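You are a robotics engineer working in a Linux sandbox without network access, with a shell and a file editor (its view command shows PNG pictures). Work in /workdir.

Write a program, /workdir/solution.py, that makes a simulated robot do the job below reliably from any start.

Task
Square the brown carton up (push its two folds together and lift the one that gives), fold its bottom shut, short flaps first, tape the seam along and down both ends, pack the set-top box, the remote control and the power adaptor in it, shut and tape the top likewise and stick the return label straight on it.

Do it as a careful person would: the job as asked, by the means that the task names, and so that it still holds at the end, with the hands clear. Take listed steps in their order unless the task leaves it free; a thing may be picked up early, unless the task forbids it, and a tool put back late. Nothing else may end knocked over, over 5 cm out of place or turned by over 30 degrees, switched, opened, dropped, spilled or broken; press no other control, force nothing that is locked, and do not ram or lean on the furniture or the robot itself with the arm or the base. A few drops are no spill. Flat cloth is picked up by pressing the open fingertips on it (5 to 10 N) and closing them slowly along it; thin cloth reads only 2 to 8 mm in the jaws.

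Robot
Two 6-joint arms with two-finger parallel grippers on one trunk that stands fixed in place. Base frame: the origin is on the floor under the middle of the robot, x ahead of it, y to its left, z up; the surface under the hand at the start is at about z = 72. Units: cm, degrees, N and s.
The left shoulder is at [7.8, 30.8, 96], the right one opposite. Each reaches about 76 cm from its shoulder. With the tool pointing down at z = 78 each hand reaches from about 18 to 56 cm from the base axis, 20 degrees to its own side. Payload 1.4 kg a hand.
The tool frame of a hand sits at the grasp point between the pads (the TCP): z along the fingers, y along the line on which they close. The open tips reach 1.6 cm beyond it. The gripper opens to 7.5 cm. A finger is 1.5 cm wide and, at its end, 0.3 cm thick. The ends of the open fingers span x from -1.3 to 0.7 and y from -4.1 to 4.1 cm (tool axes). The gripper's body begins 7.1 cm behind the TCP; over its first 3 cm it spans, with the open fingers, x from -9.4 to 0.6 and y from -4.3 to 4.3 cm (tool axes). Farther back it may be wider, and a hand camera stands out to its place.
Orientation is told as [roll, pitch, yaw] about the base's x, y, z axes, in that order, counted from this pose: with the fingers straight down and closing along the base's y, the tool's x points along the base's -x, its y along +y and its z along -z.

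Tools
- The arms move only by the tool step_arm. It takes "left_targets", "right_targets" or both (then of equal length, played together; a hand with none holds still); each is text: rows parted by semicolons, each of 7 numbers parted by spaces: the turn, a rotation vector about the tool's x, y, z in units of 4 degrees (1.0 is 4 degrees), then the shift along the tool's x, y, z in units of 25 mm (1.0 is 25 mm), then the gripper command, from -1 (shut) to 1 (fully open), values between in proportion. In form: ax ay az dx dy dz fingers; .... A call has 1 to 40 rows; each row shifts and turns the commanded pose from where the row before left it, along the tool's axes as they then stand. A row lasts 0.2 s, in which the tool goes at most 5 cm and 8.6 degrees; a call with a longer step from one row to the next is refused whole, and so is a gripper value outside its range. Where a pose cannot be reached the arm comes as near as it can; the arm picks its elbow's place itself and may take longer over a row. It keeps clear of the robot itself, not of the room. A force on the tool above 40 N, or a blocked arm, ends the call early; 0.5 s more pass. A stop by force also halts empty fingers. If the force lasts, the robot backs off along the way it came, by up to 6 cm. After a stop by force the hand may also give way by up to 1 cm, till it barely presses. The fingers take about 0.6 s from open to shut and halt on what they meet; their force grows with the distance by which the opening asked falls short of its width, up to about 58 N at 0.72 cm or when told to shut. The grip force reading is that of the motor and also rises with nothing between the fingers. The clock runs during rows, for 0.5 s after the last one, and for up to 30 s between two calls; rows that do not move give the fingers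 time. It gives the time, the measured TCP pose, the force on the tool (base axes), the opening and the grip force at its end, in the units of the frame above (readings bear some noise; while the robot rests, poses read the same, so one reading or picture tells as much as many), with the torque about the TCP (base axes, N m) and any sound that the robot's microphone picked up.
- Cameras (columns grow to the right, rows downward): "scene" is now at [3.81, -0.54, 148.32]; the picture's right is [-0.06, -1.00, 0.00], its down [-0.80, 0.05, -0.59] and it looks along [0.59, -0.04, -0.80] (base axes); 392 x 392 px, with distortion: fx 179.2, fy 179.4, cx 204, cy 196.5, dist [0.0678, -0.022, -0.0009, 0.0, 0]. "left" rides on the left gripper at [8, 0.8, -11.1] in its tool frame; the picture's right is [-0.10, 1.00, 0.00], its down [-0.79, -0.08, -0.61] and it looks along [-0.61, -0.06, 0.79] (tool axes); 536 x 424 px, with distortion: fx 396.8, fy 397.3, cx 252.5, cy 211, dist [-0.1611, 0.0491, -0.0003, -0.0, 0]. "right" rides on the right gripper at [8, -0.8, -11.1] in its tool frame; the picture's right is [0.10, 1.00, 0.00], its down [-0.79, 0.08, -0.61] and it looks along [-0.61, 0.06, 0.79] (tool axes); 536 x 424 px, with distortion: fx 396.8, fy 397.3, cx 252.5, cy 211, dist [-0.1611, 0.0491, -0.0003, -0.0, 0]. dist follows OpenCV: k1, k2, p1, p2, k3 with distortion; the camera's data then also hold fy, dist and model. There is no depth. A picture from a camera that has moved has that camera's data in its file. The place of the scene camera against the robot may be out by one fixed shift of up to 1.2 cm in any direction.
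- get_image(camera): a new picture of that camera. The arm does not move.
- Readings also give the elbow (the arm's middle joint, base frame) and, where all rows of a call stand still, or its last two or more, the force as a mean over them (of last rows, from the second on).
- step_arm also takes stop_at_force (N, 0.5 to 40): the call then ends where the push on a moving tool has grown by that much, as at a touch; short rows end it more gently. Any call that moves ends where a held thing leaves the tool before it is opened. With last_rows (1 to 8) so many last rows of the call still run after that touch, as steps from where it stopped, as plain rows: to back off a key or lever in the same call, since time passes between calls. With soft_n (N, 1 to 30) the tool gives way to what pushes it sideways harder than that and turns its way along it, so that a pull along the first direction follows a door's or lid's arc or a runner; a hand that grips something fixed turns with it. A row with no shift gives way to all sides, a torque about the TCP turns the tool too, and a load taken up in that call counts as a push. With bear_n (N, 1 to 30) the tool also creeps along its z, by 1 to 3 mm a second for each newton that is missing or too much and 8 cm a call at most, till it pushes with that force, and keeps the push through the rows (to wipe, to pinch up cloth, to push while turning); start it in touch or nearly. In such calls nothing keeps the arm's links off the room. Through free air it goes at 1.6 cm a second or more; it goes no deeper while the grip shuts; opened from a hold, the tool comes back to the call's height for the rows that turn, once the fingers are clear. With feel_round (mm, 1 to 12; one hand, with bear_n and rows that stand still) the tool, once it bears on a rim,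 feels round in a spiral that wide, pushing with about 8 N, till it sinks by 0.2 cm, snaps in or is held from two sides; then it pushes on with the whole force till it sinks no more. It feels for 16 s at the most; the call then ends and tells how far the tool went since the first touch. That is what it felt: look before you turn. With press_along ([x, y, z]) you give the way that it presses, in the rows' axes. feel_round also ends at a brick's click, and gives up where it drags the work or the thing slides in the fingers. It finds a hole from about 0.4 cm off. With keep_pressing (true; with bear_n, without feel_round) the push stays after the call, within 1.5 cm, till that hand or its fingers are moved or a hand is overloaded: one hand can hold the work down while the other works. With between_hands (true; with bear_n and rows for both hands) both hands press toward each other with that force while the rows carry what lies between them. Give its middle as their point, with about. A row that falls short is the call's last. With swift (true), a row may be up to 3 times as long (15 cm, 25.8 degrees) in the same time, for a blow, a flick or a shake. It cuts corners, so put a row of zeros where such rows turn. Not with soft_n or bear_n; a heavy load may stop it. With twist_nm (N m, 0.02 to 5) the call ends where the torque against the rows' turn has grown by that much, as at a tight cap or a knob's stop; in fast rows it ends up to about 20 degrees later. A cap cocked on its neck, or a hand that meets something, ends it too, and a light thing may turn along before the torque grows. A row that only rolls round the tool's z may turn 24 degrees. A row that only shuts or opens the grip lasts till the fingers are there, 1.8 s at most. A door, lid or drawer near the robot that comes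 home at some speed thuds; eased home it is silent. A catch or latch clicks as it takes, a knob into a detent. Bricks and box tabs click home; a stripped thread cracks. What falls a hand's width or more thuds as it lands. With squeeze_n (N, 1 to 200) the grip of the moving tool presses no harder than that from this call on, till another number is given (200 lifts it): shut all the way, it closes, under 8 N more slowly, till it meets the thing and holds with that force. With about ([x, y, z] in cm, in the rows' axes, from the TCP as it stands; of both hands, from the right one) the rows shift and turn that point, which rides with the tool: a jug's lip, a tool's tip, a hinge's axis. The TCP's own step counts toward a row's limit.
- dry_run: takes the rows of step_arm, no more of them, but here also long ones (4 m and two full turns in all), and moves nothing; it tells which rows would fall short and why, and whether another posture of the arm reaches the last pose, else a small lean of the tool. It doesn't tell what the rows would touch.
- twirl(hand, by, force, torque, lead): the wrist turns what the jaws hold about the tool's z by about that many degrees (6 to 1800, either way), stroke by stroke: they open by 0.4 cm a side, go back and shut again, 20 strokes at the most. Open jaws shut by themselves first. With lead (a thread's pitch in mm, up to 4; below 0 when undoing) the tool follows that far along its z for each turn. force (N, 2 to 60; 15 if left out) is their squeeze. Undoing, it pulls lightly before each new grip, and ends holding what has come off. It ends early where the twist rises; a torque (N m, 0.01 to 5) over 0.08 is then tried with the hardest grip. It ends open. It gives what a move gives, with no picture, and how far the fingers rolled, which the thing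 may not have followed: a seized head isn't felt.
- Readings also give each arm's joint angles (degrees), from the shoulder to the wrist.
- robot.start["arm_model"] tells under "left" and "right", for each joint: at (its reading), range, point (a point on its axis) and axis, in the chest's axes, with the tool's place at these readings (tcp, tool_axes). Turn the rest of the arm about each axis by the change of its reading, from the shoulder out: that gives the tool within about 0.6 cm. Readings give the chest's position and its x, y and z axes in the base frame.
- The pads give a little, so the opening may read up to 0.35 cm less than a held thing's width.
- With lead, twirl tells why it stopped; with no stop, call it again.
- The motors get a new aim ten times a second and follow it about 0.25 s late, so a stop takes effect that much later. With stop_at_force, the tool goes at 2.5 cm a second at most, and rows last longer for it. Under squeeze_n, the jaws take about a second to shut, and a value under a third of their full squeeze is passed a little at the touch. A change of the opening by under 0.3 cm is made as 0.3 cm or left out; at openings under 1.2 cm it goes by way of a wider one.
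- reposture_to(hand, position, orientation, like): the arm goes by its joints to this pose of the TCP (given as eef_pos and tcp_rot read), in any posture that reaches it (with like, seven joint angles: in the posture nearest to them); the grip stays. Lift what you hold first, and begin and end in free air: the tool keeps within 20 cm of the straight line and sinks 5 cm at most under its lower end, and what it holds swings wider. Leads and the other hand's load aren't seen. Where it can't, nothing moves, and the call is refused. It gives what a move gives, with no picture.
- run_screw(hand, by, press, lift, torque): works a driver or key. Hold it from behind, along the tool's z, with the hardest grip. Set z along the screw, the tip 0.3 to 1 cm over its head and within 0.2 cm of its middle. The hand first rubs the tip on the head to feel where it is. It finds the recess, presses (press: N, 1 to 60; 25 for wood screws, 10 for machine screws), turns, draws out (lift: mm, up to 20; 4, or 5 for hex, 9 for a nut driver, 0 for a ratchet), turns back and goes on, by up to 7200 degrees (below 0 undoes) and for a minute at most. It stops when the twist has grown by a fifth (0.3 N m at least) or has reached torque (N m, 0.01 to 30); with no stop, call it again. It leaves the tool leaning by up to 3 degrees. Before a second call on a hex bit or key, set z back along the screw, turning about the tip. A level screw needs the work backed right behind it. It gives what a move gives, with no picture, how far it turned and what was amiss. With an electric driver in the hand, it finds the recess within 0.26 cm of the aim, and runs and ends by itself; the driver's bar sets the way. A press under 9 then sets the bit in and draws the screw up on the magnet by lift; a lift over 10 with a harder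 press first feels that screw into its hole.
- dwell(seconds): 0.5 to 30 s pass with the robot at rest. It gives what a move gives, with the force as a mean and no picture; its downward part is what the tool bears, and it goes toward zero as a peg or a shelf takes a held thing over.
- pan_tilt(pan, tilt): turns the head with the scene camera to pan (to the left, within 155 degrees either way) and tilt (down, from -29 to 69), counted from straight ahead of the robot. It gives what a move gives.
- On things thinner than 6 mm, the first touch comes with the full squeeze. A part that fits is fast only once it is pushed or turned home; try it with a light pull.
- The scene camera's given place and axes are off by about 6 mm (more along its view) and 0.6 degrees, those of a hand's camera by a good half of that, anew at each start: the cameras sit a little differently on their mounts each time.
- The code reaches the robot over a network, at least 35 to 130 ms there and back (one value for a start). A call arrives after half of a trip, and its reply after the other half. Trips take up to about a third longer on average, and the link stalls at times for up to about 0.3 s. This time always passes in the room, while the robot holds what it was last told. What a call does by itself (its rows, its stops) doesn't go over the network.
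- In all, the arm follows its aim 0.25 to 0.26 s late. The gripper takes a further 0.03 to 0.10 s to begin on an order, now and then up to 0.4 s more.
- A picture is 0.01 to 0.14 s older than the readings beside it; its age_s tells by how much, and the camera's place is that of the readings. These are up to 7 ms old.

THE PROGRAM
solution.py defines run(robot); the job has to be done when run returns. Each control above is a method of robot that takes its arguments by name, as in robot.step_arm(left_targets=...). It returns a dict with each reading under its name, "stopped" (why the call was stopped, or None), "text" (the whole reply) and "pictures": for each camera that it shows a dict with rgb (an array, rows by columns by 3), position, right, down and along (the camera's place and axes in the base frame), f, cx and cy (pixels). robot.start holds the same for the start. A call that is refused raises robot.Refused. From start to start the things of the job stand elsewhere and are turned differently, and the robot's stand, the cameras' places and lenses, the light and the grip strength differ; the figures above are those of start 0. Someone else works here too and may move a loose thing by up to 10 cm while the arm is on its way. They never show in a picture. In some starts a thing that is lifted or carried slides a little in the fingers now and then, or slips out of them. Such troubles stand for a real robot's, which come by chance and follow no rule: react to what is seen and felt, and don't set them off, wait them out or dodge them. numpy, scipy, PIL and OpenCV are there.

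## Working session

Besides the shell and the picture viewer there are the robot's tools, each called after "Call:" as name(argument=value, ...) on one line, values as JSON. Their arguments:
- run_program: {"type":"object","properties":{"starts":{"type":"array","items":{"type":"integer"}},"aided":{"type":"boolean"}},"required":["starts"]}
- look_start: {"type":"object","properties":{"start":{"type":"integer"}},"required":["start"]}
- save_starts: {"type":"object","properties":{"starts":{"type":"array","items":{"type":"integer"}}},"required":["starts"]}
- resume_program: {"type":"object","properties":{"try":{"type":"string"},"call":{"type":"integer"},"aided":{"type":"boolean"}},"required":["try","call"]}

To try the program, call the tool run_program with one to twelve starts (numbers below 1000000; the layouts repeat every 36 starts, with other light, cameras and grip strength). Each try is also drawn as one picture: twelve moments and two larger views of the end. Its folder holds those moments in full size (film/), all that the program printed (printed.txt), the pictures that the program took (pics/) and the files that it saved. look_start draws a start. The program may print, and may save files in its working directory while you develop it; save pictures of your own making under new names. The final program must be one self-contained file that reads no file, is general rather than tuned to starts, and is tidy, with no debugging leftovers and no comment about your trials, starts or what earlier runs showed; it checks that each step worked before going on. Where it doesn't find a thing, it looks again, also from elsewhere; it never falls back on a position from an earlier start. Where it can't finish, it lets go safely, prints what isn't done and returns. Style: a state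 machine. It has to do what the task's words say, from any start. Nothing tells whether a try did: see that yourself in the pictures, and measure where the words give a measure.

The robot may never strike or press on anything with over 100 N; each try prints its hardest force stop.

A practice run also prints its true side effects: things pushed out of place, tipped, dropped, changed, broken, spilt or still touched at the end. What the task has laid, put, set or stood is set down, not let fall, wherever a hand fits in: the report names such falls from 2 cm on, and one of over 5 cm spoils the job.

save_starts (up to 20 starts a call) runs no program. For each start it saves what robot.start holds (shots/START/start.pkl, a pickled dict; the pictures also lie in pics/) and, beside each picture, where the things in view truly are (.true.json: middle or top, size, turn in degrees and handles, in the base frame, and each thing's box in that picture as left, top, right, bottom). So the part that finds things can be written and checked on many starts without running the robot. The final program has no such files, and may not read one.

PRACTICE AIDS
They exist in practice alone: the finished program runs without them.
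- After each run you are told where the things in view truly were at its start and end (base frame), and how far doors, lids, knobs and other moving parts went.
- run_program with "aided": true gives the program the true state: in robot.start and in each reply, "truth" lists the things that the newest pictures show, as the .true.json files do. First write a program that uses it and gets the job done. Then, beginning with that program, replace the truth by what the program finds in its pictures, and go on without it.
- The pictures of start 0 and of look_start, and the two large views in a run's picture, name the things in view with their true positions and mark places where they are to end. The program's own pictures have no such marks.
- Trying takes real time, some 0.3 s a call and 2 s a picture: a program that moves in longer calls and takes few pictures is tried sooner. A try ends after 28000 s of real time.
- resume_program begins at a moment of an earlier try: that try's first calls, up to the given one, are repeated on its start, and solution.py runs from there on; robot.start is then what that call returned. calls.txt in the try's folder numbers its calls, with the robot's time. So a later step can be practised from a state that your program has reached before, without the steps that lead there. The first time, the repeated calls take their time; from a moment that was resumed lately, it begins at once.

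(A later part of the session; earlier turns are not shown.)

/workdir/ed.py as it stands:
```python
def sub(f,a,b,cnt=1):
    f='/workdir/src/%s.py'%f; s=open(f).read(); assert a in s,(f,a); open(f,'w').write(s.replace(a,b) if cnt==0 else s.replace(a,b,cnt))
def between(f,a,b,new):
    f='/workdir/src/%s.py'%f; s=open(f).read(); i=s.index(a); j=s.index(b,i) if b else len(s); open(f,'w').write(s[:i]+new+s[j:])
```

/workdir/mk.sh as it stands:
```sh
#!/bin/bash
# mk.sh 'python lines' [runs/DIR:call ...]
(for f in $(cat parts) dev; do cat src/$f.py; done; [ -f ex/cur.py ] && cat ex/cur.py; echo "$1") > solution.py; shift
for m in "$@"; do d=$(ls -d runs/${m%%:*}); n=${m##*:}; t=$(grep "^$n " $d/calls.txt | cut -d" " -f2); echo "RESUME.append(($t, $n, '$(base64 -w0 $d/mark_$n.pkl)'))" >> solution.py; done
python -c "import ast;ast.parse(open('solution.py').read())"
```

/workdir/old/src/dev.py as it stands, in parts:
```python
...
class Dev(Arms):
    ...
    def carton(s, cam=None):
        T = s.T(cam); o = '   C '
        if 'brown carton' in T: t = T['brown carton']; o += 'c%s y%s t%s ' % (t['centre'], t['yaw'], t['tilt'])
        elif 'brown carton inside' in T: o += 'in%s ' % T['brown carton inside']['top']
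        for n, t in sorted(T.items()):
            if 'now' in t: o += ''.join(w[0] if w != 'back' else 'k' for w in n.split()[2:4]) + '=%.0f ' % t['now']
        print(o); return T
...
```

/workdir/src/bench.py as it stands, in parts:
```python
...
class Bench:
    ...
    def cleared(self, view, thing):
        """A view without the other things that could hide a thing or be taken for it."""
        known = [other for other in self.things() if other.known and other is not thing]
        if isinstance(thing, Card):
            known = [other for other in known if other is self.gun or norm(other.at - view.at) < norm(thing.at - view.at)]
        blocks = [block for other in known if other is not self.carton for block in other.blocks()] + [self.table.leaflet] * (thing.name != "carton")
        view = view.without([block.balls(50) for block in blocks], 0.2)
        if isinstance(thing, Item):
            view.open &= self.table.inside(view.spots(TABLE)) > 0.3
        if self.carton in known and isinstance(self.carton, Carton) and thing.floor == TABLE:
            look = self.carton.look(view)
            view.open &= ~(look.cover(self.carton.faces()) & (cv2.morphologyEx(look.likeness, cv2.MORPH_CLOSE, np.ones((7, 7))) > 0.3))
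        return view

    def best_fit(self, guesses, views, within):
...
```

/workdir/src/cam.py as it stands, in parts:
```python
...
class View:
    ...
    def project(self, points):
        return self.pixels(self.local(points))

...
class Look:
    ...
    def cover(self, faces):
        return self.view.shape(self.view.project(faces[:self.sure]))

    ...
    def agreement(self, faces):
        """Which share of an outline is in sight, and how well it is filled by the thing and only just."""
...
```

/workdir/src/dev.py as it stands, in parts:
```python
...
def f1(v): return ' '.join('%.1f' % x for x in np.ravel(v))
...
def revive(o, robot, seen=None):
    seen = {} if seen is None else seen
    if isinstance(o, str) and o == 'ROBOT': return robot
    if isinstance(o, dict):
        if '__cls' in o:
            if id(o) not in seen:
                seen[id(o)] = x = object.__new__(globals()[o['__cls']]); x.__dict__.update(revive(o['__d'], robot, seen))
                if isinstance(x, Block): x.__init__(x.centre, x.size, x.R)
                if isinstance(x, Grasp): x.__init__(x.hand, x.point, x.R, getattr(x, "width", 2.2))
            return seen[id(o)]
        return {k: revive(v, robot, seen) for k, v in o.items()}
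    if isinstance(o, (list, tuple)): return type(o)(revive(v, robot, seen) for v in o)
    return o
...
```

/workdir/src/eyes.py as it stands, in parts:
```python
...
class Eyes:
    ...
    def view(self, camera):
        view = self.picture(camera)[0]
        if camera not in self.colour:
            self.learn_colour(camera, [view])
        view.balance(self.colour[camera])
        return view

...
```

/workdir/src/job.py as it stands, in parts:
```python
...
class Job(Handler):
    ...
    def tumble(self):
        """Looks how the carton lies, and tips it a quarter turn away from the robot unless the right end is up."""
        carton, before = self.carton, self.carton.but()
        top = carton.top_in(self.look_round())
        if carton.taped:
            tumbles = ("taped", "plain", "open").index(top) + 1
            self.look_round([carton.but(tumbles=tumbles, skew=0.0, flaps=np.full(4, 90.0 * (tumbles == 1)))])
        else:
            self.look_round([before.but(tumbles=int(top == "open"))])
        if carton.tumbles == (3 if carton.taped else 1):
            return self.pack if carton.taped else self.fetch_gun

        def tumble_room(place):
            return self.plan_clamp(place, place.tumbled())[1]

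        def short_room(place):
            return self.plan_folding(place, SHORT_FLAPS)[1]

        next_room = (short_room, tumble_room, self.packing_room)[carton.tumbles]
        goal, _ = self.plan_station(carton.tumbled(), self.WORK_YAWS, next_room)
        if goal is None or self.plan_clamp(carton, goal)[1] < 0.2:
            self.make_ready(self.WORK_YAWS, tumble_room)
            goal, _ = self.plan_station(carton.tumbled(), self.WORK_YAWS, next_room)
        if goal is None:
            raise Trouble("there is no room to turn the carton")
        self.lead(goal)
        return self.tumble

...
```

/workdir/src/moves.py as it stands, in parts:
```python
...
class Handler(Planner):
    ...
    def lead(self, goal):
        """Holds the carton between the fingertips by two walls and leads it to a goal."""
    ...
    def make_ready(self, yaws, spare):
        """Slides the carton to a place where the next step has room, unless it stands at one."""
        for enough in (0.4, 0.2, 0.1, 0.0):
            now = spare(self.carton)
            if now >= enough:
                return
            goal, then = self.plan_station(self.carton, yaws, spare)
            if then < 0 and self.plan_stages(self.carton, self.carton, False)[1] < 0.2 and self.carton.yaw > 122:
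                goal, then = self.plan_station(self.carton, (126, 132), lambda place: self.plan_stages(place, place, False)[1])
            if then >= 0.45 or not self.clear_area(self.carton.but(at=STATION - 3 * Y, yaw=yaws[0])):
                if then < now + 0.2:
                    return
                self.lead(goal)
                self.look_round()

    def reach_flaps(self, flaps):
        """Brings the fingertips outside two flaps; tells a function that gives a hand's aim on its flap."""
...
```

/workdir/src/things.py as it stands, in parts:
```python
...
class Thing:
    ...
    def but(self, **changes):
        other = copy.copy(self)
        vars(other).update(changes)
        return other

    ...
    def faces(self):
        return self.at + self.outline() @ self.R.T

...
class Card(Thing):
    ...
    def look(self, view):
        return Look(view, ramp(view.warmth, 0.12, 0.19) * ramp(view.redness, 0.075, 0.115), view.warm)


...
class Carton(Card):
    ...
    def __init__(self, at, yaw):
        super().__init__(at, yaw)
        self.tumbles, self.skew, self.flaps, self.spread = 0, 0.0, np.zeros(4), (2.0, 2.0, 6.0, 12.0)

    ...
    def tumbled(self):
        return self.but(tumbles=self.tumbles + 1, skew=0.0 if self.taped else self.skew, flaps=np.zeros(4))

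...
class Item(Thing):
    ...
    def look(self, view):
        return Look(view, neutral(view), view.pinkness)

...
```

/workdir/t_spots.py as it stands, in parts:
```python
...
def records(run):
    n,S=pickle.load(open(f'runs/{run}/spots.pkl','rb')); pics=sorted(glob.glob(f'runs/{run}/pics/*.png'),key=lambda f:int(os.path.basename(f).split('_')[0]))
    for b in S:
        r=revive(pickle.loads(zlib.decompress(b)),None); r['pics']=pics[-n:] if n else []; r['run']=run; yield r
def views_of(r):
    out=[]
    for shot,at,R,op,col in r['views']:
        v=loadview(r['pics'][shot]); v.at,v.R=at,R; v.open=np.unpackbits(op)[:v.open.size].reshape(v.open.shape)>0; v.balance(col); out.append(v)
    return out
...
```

```bash
cd /workdir && cat > /tmp/e.py <<'EOF'
from ed import *
sub('things',"self.tumbles, self.skew, self.flaps, self.spread = 0, 0.0, np.zeros(4), (2.0, 2.0, 6.0, 12.0)","self.tumbles, self.balks, self.skew, self.flaps, self.spread = 0, 0, 0.0, np.zeros(4), (2.0, 2.0, 6.0, 12.0)")
sub('things',"return self.but(tumbles=self.tumbles + 1, skew","return self.but(tumbles=self.tumbles + 1, balks=0, skew")
sub('job',"""        if carton.tumbles == (3 if carton.taped else 1):
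            return self.pack""","""        carton.balks *= carton.tumbles == before.tumbles
        if carton.tumbles == (3 if carton.taped else 1):
            return self.pack""")
sub('job',"""        self.lead(goal)
        return self.tumble
""","""        self.lead(goal)
        carton.balks = (carton.balks + 1) % 3
        return self.tumble
""")
sub('dev',"""                if isinstance(x, Block): x.__init__""","""                if isinstance(x, Carton): x.__dict__.setdefault('balks', 0)
                if isinstance(x, Block): x.__init__""")
EOF
python - < /tmp/e.py; grep -v "arm can" runs/166_start63/printed.txt | cut -c1-220 | head -30; cat t_spots.py; sed -n 135,175p src/things.py; ls runs/166_start17/pics | tail -20
```

```text
gauge 0.7 0.8
40 stow_gun; 64 make_room: flat e[0.1 -0.1 -0.4] w2
78 make_room: flat e[0.1 -0.1 -0.4] w2
92 make_room: flat e[0.1 -0.1 -0.4] w2
120 make_room: flat e[0.1 -0.1 -0.4] w2
122 square: ?
147 tumble: T0 @47,-13,85 e[0.6 1.7 -0.1 2.5] w93/96 f-,0,-,0
163 tumble: T0 @47,-15,85 e[0.6 0.0 -0.1 0.1] w91/99 f-,0,-,0
178 tumble: T0 @47,-15,85 e[1.2 -0.0 -0.1 1.3] w91/96 f-,0,-,0
192 tumble: T0 @47,-15,85 e[0.8 2.4 -0.1 3.0] w93/95 f-,0,1,0
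207 tumble: T0 @47,-15,85 e[0.5 0.4 -0.1 1.9] w91/98 f-,0,-,0
222 tumble: T0 @47,-15,85 e[0.3 0.1 -0.1 0.1] w91/103 f-,0,-,0
tumble: the carton has been moved
239 tumble: T0 @47,-17,85 e[0.2 -1.5 -0.1 -0.2] w91/103 f-,0,-,0
251 tumble: T0 @47,-15,85 e[0.7 1.8 -0.1 4.2] w93/95 f-,0,0,0
267 tumble: T0 @47,-15,85 e[0.4 0.1 -0.1 0.7] w91/97 f-,0,-,0
283 tumble: T0 @47,-15,85 e[0.7 -0.3 -0.1 -0.4] w92/95 f-,0,-,0
297 tumble: T0 @47,-15,85 e[-0.2 0.1 -0.1 3.0] w92/97 f-,0,-,0
314 tumble: T0 @47,-13,85 e[6.9 -0.7 -0.1 5.4] w92/96 f-,0,-,0
Not done: shut and tape its bottom
from fake import *
NAMES={'tape gun':'blue tape gun','label feeder':'return label','label':'return label'}
def records(run):
    n,S=pickle.load(open(f'runs/{run}/spots.pkl','rb')); pics=sorted(glob.glob(f'runs/{run}/pics/*.png'),key=lambda f:int(os.path.basename(f).split('_')[0]))
    for b in S:
        r=revive(pickle.loads(zlib.decompress(b)),None); r['pics']=pics[-n:] if n else []; r['run']=run; yield r
def views_of(r):
    out=[]
    for shot,at,R,op,col in r['views']:
        v=loadview(r['pics'][shot]); v.at,v.R=at,R; v.open=np.unpackbits(op)[:v.open.size].reshape(v.open.shape)>0; v.balance(col); out.append(v)
    return out
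def error(r,t=None):
    t=t or r['found']; T=r['T']
    try:
        if isinstance(t,FlatCarton):
            q=T['brown carton inside']; d=t.at-vec(*q['top'])-4.2*heading(q['yaw']+90)-7.5*heading(q['yaw']); y=wrap(t.yaw-q['yaw'],180)
        elif isinstance(t,Carton):
            c,u,v,w=frame(T); d=t.centre-c; y=wrap(t.yaw-bearing(u),180)
        elif isinstance(t,Gun):
            q=T['blue tape gun']; d=t.at-vec(*q['centre']); y=wrap(t.yaw-q['yaw'],180)
        else:
            q=T[NAMES.get(t.name,t.name)]; d=t.at-vec(*q['centre']); y=wrap(t.yaw-q['yaw']-90*isinstance(t,Label),180)
    except Exception: return None
    d=level(d)-r['gauge']; return np.r_[(t.R.T@d)[:2],y]
if __name__=='__main__':
    lim=float(sys.argv[1]); by=collections.defaultdict(list)
    for run in sys.argv[2:]:
        for k,r in enumerate(records(run)):
            e=error(r)
            if e is None or r['state']=='survey': continue
            t=r['found']; key=(t.name[:7]+str(getattr(t,'tumbles','')),'far' if len(r['views'])==1 else 'near')
            if r['quality']>=0.5: by[key].append(e)
            if key[1]=='near' and (norm(e[:2])>lim or abs(e[2])>4*lim) or r['quality']<0.5: print(run,k,r['n'],r['state'],*key,f1(e),'q%.2f'%r['quality'])
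    for key,E in sorted(by.items()): E=np.array(E); print(*key,len(E),'mean',f1(E.mean(0)),'sd',f1(E.std(0)),'max',f1(np.abs(E).max(0)))
        (cos, sin, _), lying = heading(self.skew), 1 - self.tumbles % 2
        faces = np.array(faces) @ np.array([X, (-sin, cos, 0), Z]) @ turn(X, -90 * lying).T
        return faces + (self.height - lying * half[1] * (1 - cos)) * Z

    def bulk(self):
        corners = self.outline().reshape(-1, 3)
        return [Block.between(corners.min(0), corners.max(0))]

    def top_pixels(self, view):
        """Rows of pixels along the carton's top: three in its middle and two to each side."""
        block = self.blocks()[0]
        return view.project(block.centre + np.array([[(x, y, block.size[2] / 2) for x in range(-8, 9, 2)]
                                                     for y in (-1, 0, 1, -5, -4, 4, 5)]) @ block.R.T)

    def taped_share(self, view):
        warmth = sample(view.warmth, self.top_pixels(view))
        return np.mean(np.median(warmth[:3], 0) - np.median(warmth[3:]) > 0.17)

    def top_in(self, view):
        """What a view shows on top of the carton: an "open" mouth, a "taped" seam or "plain" card."""
        if np.percentile(sample(view.light, self.top_pixels(view)), 20) < 0.3:
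            return "open"
        return "taped" if self.taped_share(view) > 0.5 else "plain"

    def roofed_in(self, view):
        """Whether each long flap leans in over the gap between the short ones."""
        spots = [[self.rim + along * self.along + side * 3.6 * self.away + 3.1 * Z for along in (1, 2, 3)] for side in (-1, 1)]
        pixels = view.project(np.array(spots))
        return np.median(sample(self.look(view).likeness * (view.light > 0.3), pixels), 1) > 0.5

    def covers(self, point):
        return (np.abs(self.R.T @ (point - self.at))[:2] < (self.LENGTH / 2, self.WIDTH / 2)).all()

    def body(self):
        """The upright carton without its flaps."""
        return Block(self.centre, (self.LENGTH, self.WIDTH, self.DEPTH), self.R)

    def hinge(self, k):
        """The middle of a flap's hinge, the way out over its wall, and the flap's length."""
        out = self.R @ self.OUTWARD[k]
        return self.rim + out * ((self.LENGTH if k < 2 else self.WIDTH) / 2 - 0.2), out, self.SHORT_FLAP if k < 2 else self.LONG_FLAP
542_scene.json
542_scene.png
543_scene.json
543_scene.png
548_scene.json
548_scene.png
549_scene.json
549_scene.png
554_scene.json
554_scene.png
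555_scene.json
555_scene.png
560_scene.json
560_scene.png
561_scene.json
561_scene.png
566_scene.json
566_scene.png
567_scene.json
567_scene.png
```

```bash
cd /workdir && cat > t_x.py <<'EOF'
from t_spots import *
R=list(records('166_start17'))
last=None
for k,r in enumerate(R):
    if r['found'].name=='power adaptor' or 'adaptor' in r['found'].name:
        print(k,r['n'],r['state'],len(r['views']),'guess',f1(r['guesses'][0].at[:2]),'found',f1(r['found'].at[:2]),'q%.2f'%r['quality'], [f1(t['centre']) for n,t in r['T'].items() if 'adaptor' in n])
        if r['state']=='pack' and last is None: last=r
v=views_of(last)[0]
img=(np.clip(v.rgb,0,255)).astype(np.uint8) if v.rgb.max()>2 else (v.rgb*255).clip(0,255).astype(np.uint8)
a=img.copy(); a[~v.open]=a[~v.open]//3+np.array([80,0,0],np.uint8)
out=np.hstack([img,a]); out=cv2.resize(out,None,fx=1.6,fy=1.6)
cv2.imwrite('v/a.png',out[...,::-1])
g=last['guesses'][0]; print(g.look(v).agreement(g.faces()), v.project(g.faces().reshape(-1,3)).mean(0)*1.6)
EOF
python t_x.py; grep -n "def rest_aim" -A8 src/*.py
```

```text
5 3 survey 1 guess 50.0 -15.0 found 53.7 -3.5 q0.89 ['52.2 -3.4 73.5']
10 40 survey 1 guess 53.7 -3.5 found 52.1 -4.1 q0.89 ['52.2 -3.4 73.5']
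19 105 make_room 2 guess 52.1 -4.1 found 53.2 -4.3 q0.97 ['52.2 -3.4 73.5']
20 111 make_room 2 guess 53.2 -4.3 found 53.3 -4.3 q0.96 ['52.2 -3.4 73.5']
21 125 make_room 1 guess 28.5 -72.0 found 28.5 -72.0 q0.08 ['30.0 -71.5 73.5']
22 127 make_room 1 guess 28.5 -72.0 found 28.5 -72.0 q0.09 ['30.0 -71.5 73.5']
71 505 pack 1 guess 28.5 -72.0 found 45.4 -14.9 q0.63 ['30.0 -71.5 73.5']
73 511 pack 1 guess 45.4 -14.9 found 45.4 -14.8 q0.62 ['30.0 -71.5 73.5']
75 517 pack 1 guess 45.4 -14.8 found 45.4 -14.9 q0.62 ['30.0 -71.5 73.5']
77 523 pack 1 guess 45.4 -14.9 found 45.4 -14.9 q0.63 ['30.0 -71.5 73.5']
79 529 pack 1 guess 45.4 -14.9 found 45.5 -14.8 q0.61 ['30.0 -71.5 73.5']
81 535 pack 1 guess 45.5 -14.8 found 45.7 -14.7 q0.64 ['30.0 -71.5 73.5']
(np.float64(0.0), 0.0) [527.54 312.99]
src/body.py:74:def rest_aim(hand):
src/body.py-75-    """Beside the table, out of the head camera's sight."""
src/body.py-76-    return Aim(*arm_pose(hand, vec(-48, 8, 98, 72, 90, 0)))
src/body.py-77-
src/body.py-78-
src/body.py-79-def find_way(hand, start, goal, spare, wanted=1.8):
src/body.py-80-    """Joint angles to swing through from one aim to another, with the wanted room if it can be had; spare(aim) tells the room at a pose."""
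src/body.py-81-    ends = [solve_arm(hand, aim.p, aim.R)[0] for aim in (start, goal)]
src/body.py-82-    tight = [spare(start), spare(goal)]
```

View /workdir/v/a.png

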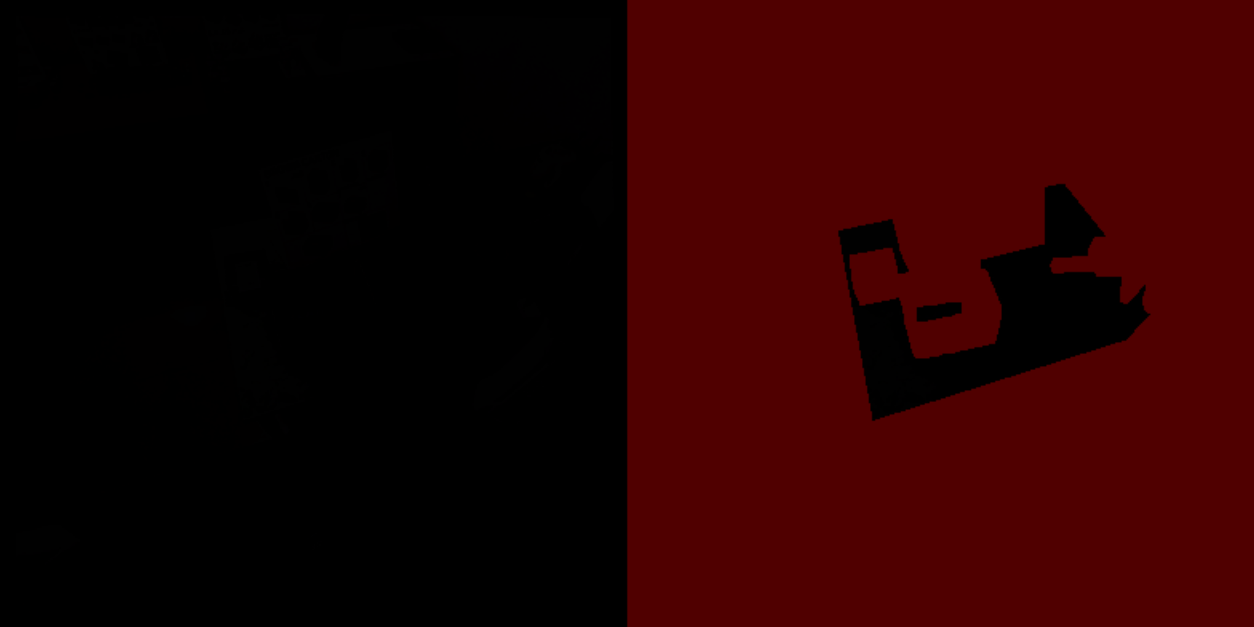

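```bash
cd /workdir && cat > /tmp/e.py <<'EOF'
from ed import *
sub('things',"""    def body(self):""","""    def mouth(self):
        return np.array([[self.rim + x * self.along + y * self.away for x, y in ((-11, -8), (11, -8), (11, 8), (-11, 8))]])

    def body(self):""")
sub('bench',"""np.ones((7, 7))) > 0.3))
""","""np.ones((7, 7))) > 0.3))
            view.open &= ~look.cover(self.carton.mouth())
""")
EOF
python - < /tmp/e.py; grep -n "def cover" -A8 src/cam.py; ./mk.sh "MOST_TROUBLES=2; TRACE=SLOW=('tumble',); STOP_AT=['fetch_gun',('tumble',4)]" 166_start63:147; ls runs | tail -3
```

```text
98:    def cover(self, faces):
99-        return self.view.shape(self.view.project(faces[:self.sure]))
100-
101-    def score(self, faces):
102-        """The votes within an outline, weighted by the size of a pixel on the table."""
103-        return float(self.votes[self.cover(faces)].sum() * ((self.view.at[2] - TABLE) / self.view.focal[0]) ** 2)
104-
105-    def agreement(self, faces):
106-        """Which share of an outline is in sight, and how well it is filled by the thing and only just."""
166_start19
166_start28
166_start63
```

Call:
resume_program(try="166_start63", call=147, aided=true)

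```text
start 63: the program ran to its end; ended at 296 s after 69 calls; force stops 0; side effects: none; picture: runs/167_start63/film.png
truly, at the start (base frame, cm): set-top box middle [45.2, 11.5, 73.4], turned -2.0 degrees; brown carton inside top [42.0, -12.9, 79.8], turned -69.0 degrees; remote control middle [54.1, 19.7, 73.0], turned 178.0 degrees; power adaptor middle [68.7, -9.1, 73.5], turned -105.0 degrees; return label middle [67.3, 15.1, 79.5], turned -87.0 degrees; brown carton right bottom flap middle [44.9, -31.7, 72.4], turned to -0.0 degrees (shut 90.0, open 0.0); brown carton back bottom flap middle [43.2, -28.5, 73.1], turned to 0.0 degrees (shut 90.0, open 0.0); blue tape gun middle [57.3, -43.6, 74.9], turned 22.0 degrees; brown carton back wall middle [51.3, -25.4, 73.1], turned to 178.0 degrees (shut 90.0, open 0.0)
truly, at the end (base frame, cm): power adaptor middle [53.0, -48.3, 73.5], turned -156.0 degrees
truly, parts that move: brown carton right bottom flap turns from 90 (shut) to 0 (open) degrees: -0 at the start, -0 to 0.1 on the way, 0.1 at the end; brown carton back bottom flap turns from 90 (shut) to 0 (open) degrees: 0 at the start, 0 to 0 on the way, 0 at the end; brown carton back wall turns from 90 (shut) to 0 (open) degrees: 178 at the start, 45 to 178 on the way, 84.5 at the end; brown carton left top flap turns from 90 (shut) to 0 (open) degrees: 0 at the start, 0 to 0 on the way, -0 at the end; brown carton left wall turns from 90 (shut) to 0 (open) degrees: 2 at the start, 2 to 135 on the way, 95.5 at the end; brown carton front top flap turns from 90 (shut) to 0 (open) degrees: 0 at the start, 0 to 4.6 on the way, 0.3 at the end; brown carton left bottom flap turns from 90 (shut) to 0 (open) degrees: 0 at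 the start, 0 to 0 on the way, -0 at the end; brown carton front bottom flap turns from 90 (shut) to 0 (open) degrees: 0 at the start, 0 to 0.6 on the way, 0.4 at the end
z84.3 d[-0.4 0.1 -0.3] P[0 0 0] F[-5 1 1] r2
    c[46.7 -11.7 81.5] v[1.0 -0.1 -0.0] 114/97 f-0,0,0,0
177 l z84.1 d[0.2 0.0 -0.5] P[-0 -0 -0] F[8 -4 -1] r1 | r z84.2 d[-0.0 -0.1 -0.4] P[0 0 0] F[-8 3 1] r1
    c[46.6 -12.9 79.8] v[1.0 -0.1 0.0] 93/97 f-0,0,0,0
179 l z86.5 d[0.6 -0.1 -0.1] P[-0 -0 -0] F[-4 1 -2] r1 | r z85.9 d[0.1 0.1 -0.7] P[0 0 0] F[3 1 -3] r1
    c[46.6 -13.0 79.9] v[1.0 -0.1 0.0] 93/97 f-0,0,0,0
147 tumble: T0 @47,-11,85 e[0.5 2.0 -0.1 3.0] w93/97 f-,0,-,0
189 l z79.3 d[0.2 -0.1 0.0] P[-0 -0 -0] F[-3 2 4] r1 | r z79.1 d[0.0 0.0 -0.2] P[0 0 0] F[-1 -1 4] r1
191 l z79.2 d[0.4 0.5 -0.1] P[-0 -0 -0] F[-1 3 3] r1 | r z79.0 d[-0.0 -0.3 -0.3] P[0 0 0] F[-0 -2 3] r1
    c[46.6 -13.2 79.9] v[1.0 -0.1 -0.0] 91/95 f-0,0,0,0
193 l z79.3 d[0.4 0.1 -0.0] P[-1 -7 -0] F[-2 10 2] r1 | r z79.1 d[-0.1 -0.1 -0.2] P[1 7 0] F[-2 -9 -2] r1
    c[46.6 -13.2 79.9] v[1.0 -0.1 -0.0] 91/95 f-0,0,0,0
195 l z83.3 d[0.7 0.4 -0.3] P[-1 -7 -0] F[1 8 -4] r2 | r z83.5 d[-0.3 0.3 -0.0] P[1 7 0] F[-2 -7 -3] r1
    c[44.6 -12.1 83.5] v[1.0 -0.2 -0.3] 92/95 f-0,0,0,0
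197 l z86.7 d[0.7 0.2 -0.4] P[-1 -7 -0] F[-2 7 -4] r2 | r z86.9 d[-0.2 0.1 -0.2] P[1 7 0] F[-4 -7 -2] r1
    c[42.7 -11.4 86.4] v[0.8 -0.1 -0.5] 95/95 f-0,0,0,0
199 l z88.6 d[0.8 0.1 -0.3] P[-1 -7 -0] F[-3 9 -1] r2 | r z88.4 d[-0.6 0.1 -0.5] P[1 7 0] F[-7 -7 -1] r2
    c[40.8 -10.6 87.8] v[0.6 -0.0 -0.8] 98/95 f-0,0,0,0
201 l z87.9 d[0.9 0.1 -0.4] P[-1 -7 -0] F[-7 9 -1] r2 | r z88.0 d[-0.5 0.1 -0.2] P[1 7 0] F[-9 -5 1] r2
    c[39.5 -10.1 87.3] v[0.6 -0.1 -0.8] 98/95 f-0,0,0,0
203 l z86.3 d[0.6 0.3 -0.4] P[-1 -7 -0] F[-8 9 -1] r1 | r z86.8 d[-0.7 0.2 0.1] P[1 7 0] F[-8 -6 2] r2
    c[42.9 -10.3 86.3] v[0.4 -0.1 -0.9] 95/95 f-0,0,0,0
205 l z85.2 d[1.0 0.1 -0.0] P[-1 -7 -0] F[-8 10 -2] r2 | r z85.2 d[-0.6 0.3 -0.0] P[1 7 0] F[-12 -6 1] r2
    c[46.8 -10.6 84.4] v[0.0 0.0 -1.0] 96/95 f-0,0,0,0
207 l z84.8 d[0.6 0.5 -0.4] P[-0 -0 -0] F[3 0 1] r0 | r z84.9 d[-0.5 0.0 -0.3] P[0 0 0] F[-7 1 -0] r2
    c[46.9 -10.7 84.4] v[0.0 0.0 -1.0] 96/95 f-0,0,0,0
209 l z84.6 d[-0.1 0.0 -0.6] P[-0 -0 -0] F[9 -2 0] r1 | r z84.7 d[0.1 0.0 -0.5] P[0 0 0] F[-7 3 0] r1
    c[46.9 -10.8 84.4] v[0.0 0.0 -1.0] 96/95 f-0,0,0,0
211 l z87.7 d[0.4 -0.1 0.5] P[-0 -0 -0] F[-5 0 -0] r1 | r z86.5 d[0.2 -0.0 -0.7] P[0 0 0] F[-0 1 -3] r1
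    c[46.9 -10.8 84.4] v[0.0 0.0 -1.0] 96/95 f-0,0,0,0
181 tumble: T0 @47,-11,85 e[0.1 -0.2 -4.6 7.1] w96/95 f-,0,0,-
213 tumble: T1 @47,-11,78 e[0.3 -0.0 0.0 0.3] w96/96 f-,0,0,-
Not done: shut and tape its bottom
```

```bash
cd /workdir && grep -v "arm can" runs/167_start63/printed.txt | cut -c1-150 | head -22; grep -n "def plan_clamp" -A28 src/plans.py; grep -n "def plan_stages" -A22 src/plans.py
```

```text
157 l z80.2 d[0.2 0.4 0.3] P[0 -0 -0] F[-1 2 3] r1 | r z80.1 d[0.1 -0.0 0.2] P[-0 0 0] F[-0 -1 3] r0
159 l z79.8 d[0.6 0.5 -0.1] P[0 -0 -0] F[-1 4 3] r1 | r z79.8 d[0.1 -0.5 -0.1] P[-0 0 0] F[1 -3 2] r1
    c[50.6 -10.1 79.9] v[1.0 -0.0 0.0] 90/97 f-0,0,1,0
161 l z80.0 d[0.5 0.2 0.1] P[0 -7 -0] F[-1 9 2] r1 | r z79.8 d[0.0 -0.3 -0.1] P[-0 7 0] F[-2 -9 4] r1
    c[50.5 -10.1 79.9] v[1.0 -0.0 0.0] 90/97 f-0,0,1,0
163 l z83.0 d[0.8 0.5 -0.6] P[0 -7 -0] F[-1 8 -5] r2 | r z83.3 d[-0.3 0.2 -0.2] P[-0 7 0] F[-2 -7 -3] r1
    c[47.6 -9.9 82.9] v[1.0 -0.1 -0.2] 92/97 f-0,0,1,0
165 l z86.0 d[0.9 0.4 -0.6] P[-0 -7 -0] F[3 4 -3] r2 | r z86.2 d[-0.5 0.1 -0.5] P[0 7 0] F[-2 -8 -5] r1
    c[44.7 -10.1 85.7] v[0.9 -0.1 -0.5] 96/97 f-0,0,0,0
167 l z87.5 d[1.2 0.2 -0.6] P[-0 -7 -0] F[-5 9 -1] r2 | r z87.6 d[-0.5 0.1 -0.4] P[0 7 0] F[-4 -6 -1] r2
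    c[41.9 -10.1 87.2] v[0.7 -0.1 -0.7] 98/97 f-0,0,0,0
169 l z86.8 d[1.2 0.0 -0.4] P[-1 -7 -0] F[-2 8 0] r2 | r z87.0 d[-0.4 0.1 -0.2] P[1 7 0] F[-6 -4 -1] r1
    c[39.4 -10.1 86.6] v[0.8 -0.1 -0.6] 100/97 f-0,0,0,0
171 l z86.5 d[0.5 -1.9 0.5] P[-1 -7 -0] F[-9 5 -2] r5 | r z86.7 d[-0.3 1.6 0.6] P[1 7 0] F[-9 0 2] r2
    c[43.3 -11.9 83.5] v[1.0 -0.1 0.0] 129/97 f-0,0,0,0
173 l z85.2 d[0.3 -2.0 0.6] P[-1 -7 -0] F[-10 6 -1] r6 | r z86.1 d[-1.1 2.0 1.5] P[1 7 0] F[-9 -1 2] r4
    c[46.5 -12.7 82.7] v[1.0 -0.1 0.0] 133/97 f-0,0,0,0
175 l z84.3 d[0.5 -0.0 -0.3] P[-0 -0 -0] F[3 -2 -0] r1 | r z84.3 d[-0.4 0.1 -0.3] P[0 0 0] F[-5 1 1] r2
    c[46.7 -11.7 81.5] v[1.0 -0.1 -0.0] 114/97 f-0,0,0,0
177 l z84.1 d[0.2 0.0 -0.5] P[-0 -0 -0] F[8 -4 -1] r1 | r z84.2 d[-0.0 -0.1 -0.4] P[0 0 0] F[-8 3 1] r1
    c[46.6 -12.9 79.8] v[1.0 -0.1 0.0] 93/97 f-0,0,0,0
179 l z86.5 d[0.6 -0.1 -0.1] P[-0 -0 -0] F[-4 1 -2] r1 | r z85.9 d[0.1 0.1 -0.7] P[0 0 0] F[3 1 -3] r1
54:    def plan_clamp(self, carton, goal):
55-        """The way on which the carton is led to a goal, and the frames of the hands."""
56-        plan = self.plan_stages(carton, goal, False)
57-        if plan[1] < 0.4 and goal.tumbles == carton.tumbles and min(carton.yaw, goal.yaw) > 122:
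58-            return max(plan, self.plan_stages(carton, goal, True), key=lambda plan: plan[1])
59-        return plan
60-
61-    def plan_stages(self, carton, goal, crosswise):
62-        way, tipping = [Stage(carton, goal, k, crosswise) for k in range(len(Stage.TUMBLE))], goal.tumbles > carton.tumbles
63-        height = 25 if tipping else carton.bulk()[0].size[2]
64-
65-        def trials(hand, R):
66-            for k, off, up in [(k, 0.3, 0) for k in (-1, 0, 2, 4)] + [(k, 3, up) for k in (0, -1) for up in (0, 2)]:
67-                slab = Block(level(way[k].point, TABLE + height / 2), (way[k].span, 40, height), turn(Z, way[k].yaw))
68-                yield clamp_aim(hand, R, way[k], off).but(up * Z), [slab]
69-
70-        def options(hand):
71-            pitches = (60, 55, 65, 50, 70, 45) if tipping else (10, 0, 20, 30, 40, -10, -20, 50, 60, 70)
72-            steep = [(pitch, lean, 45) for lean in (24, 17, 10, 3) for pitch in (30, 45, 15) if not tipping]
73-            for pitch, lean, roll in [*itertools.product(pitches, (40, 46, 35, 31), [0]), *steep]:
74-                yield turn(X, -pitch) @ axes(leaning(SIDE[hand] * X, lean), Y) @ turn(Z, SIDE[hand] * roll)
75-
76-        frames, spare = self.frames({hand: options(hand) for hand in SIDE}, trials, self.obstacles(self.carton))
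77-        return (way, frames), min(spare, *(clearance(stage.bulk.balls(4), [STAND, *self.others(self.carton)]) + 0.5 for stage in way[2:]))
78-
79-    def plan_folding(self, carton, flaps):
80-        """flaps tells which hand folds which flap."""
81-        def trials(hand, R):
82-            k = flaps[hand]
61:    def plan_stages(self, carton, goal, crosswise):
62-        way, tipping = [Stage(carton, goal, k, crosswise) for k in range(len(Stage.TUMBLE))], goal.tumbles > carton.tumbles
63-        height = 25 if tipping else carton.bulk()[0].size[2]
64-
65-        def trials(hand, R):
66-            for k, off, up in [(k, 0.3, 0) for k in (-1, 0, 2, 4)] + [(k, 3, up) for k in (0, -1) for up in (0, 2)]:
67-                slab = Block(level(way[k].point, TABLE + height / 2), (way[k].span, 40, height), turn(Z, way[k].yaw))
68-                yield clamp_aim(hand, R, way[k], off).but(up * Z), [slab]
69-
70-        def options(hand):
71-            pitches = (60, 55, 65, 50, 70, 45) if tipping else (10, 0, 20, 30, 40, -10, -20, 50, 60, 70)
72-            steep = [(pitch, lean, 45) for lean in (24, 17, 10, 3) for pitch in (30, 45, 15) if not tipping]
73-            for pitch, lean, roll in [*itertools.product(pitches, (40, 46, 35, 31), [0]), *steep]:
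74-                yield turn(X, -pitch) @ axes(leaning(SIDE[hand] * X, lean), Y) @ turn(Z, SIDE[hand] * roll)
75-
76-        frames, spare = self.frames({hand: options(hand) for hand in SIDE}, trials, self.obstacles(self.carton))
77-        return (way, frames), min(spare, *(clearance(stage.bulk.balls(4), [STAND, *self.others(self.carton)]) + 0.5 for stage in way[2:]))
78-
79-    def plan_folding(self, carton, flaps):
80-        """flaps tells which hand folds which flap."""
81-        def trials(hand, R):
82-            k = flaps[hand]
83-            hinge, out, _ = carton.hinge(k)
```

```bash
cd /workdir && ./mk.sh "MOST_TROUBLES=7"
```

```text
(no output)
```

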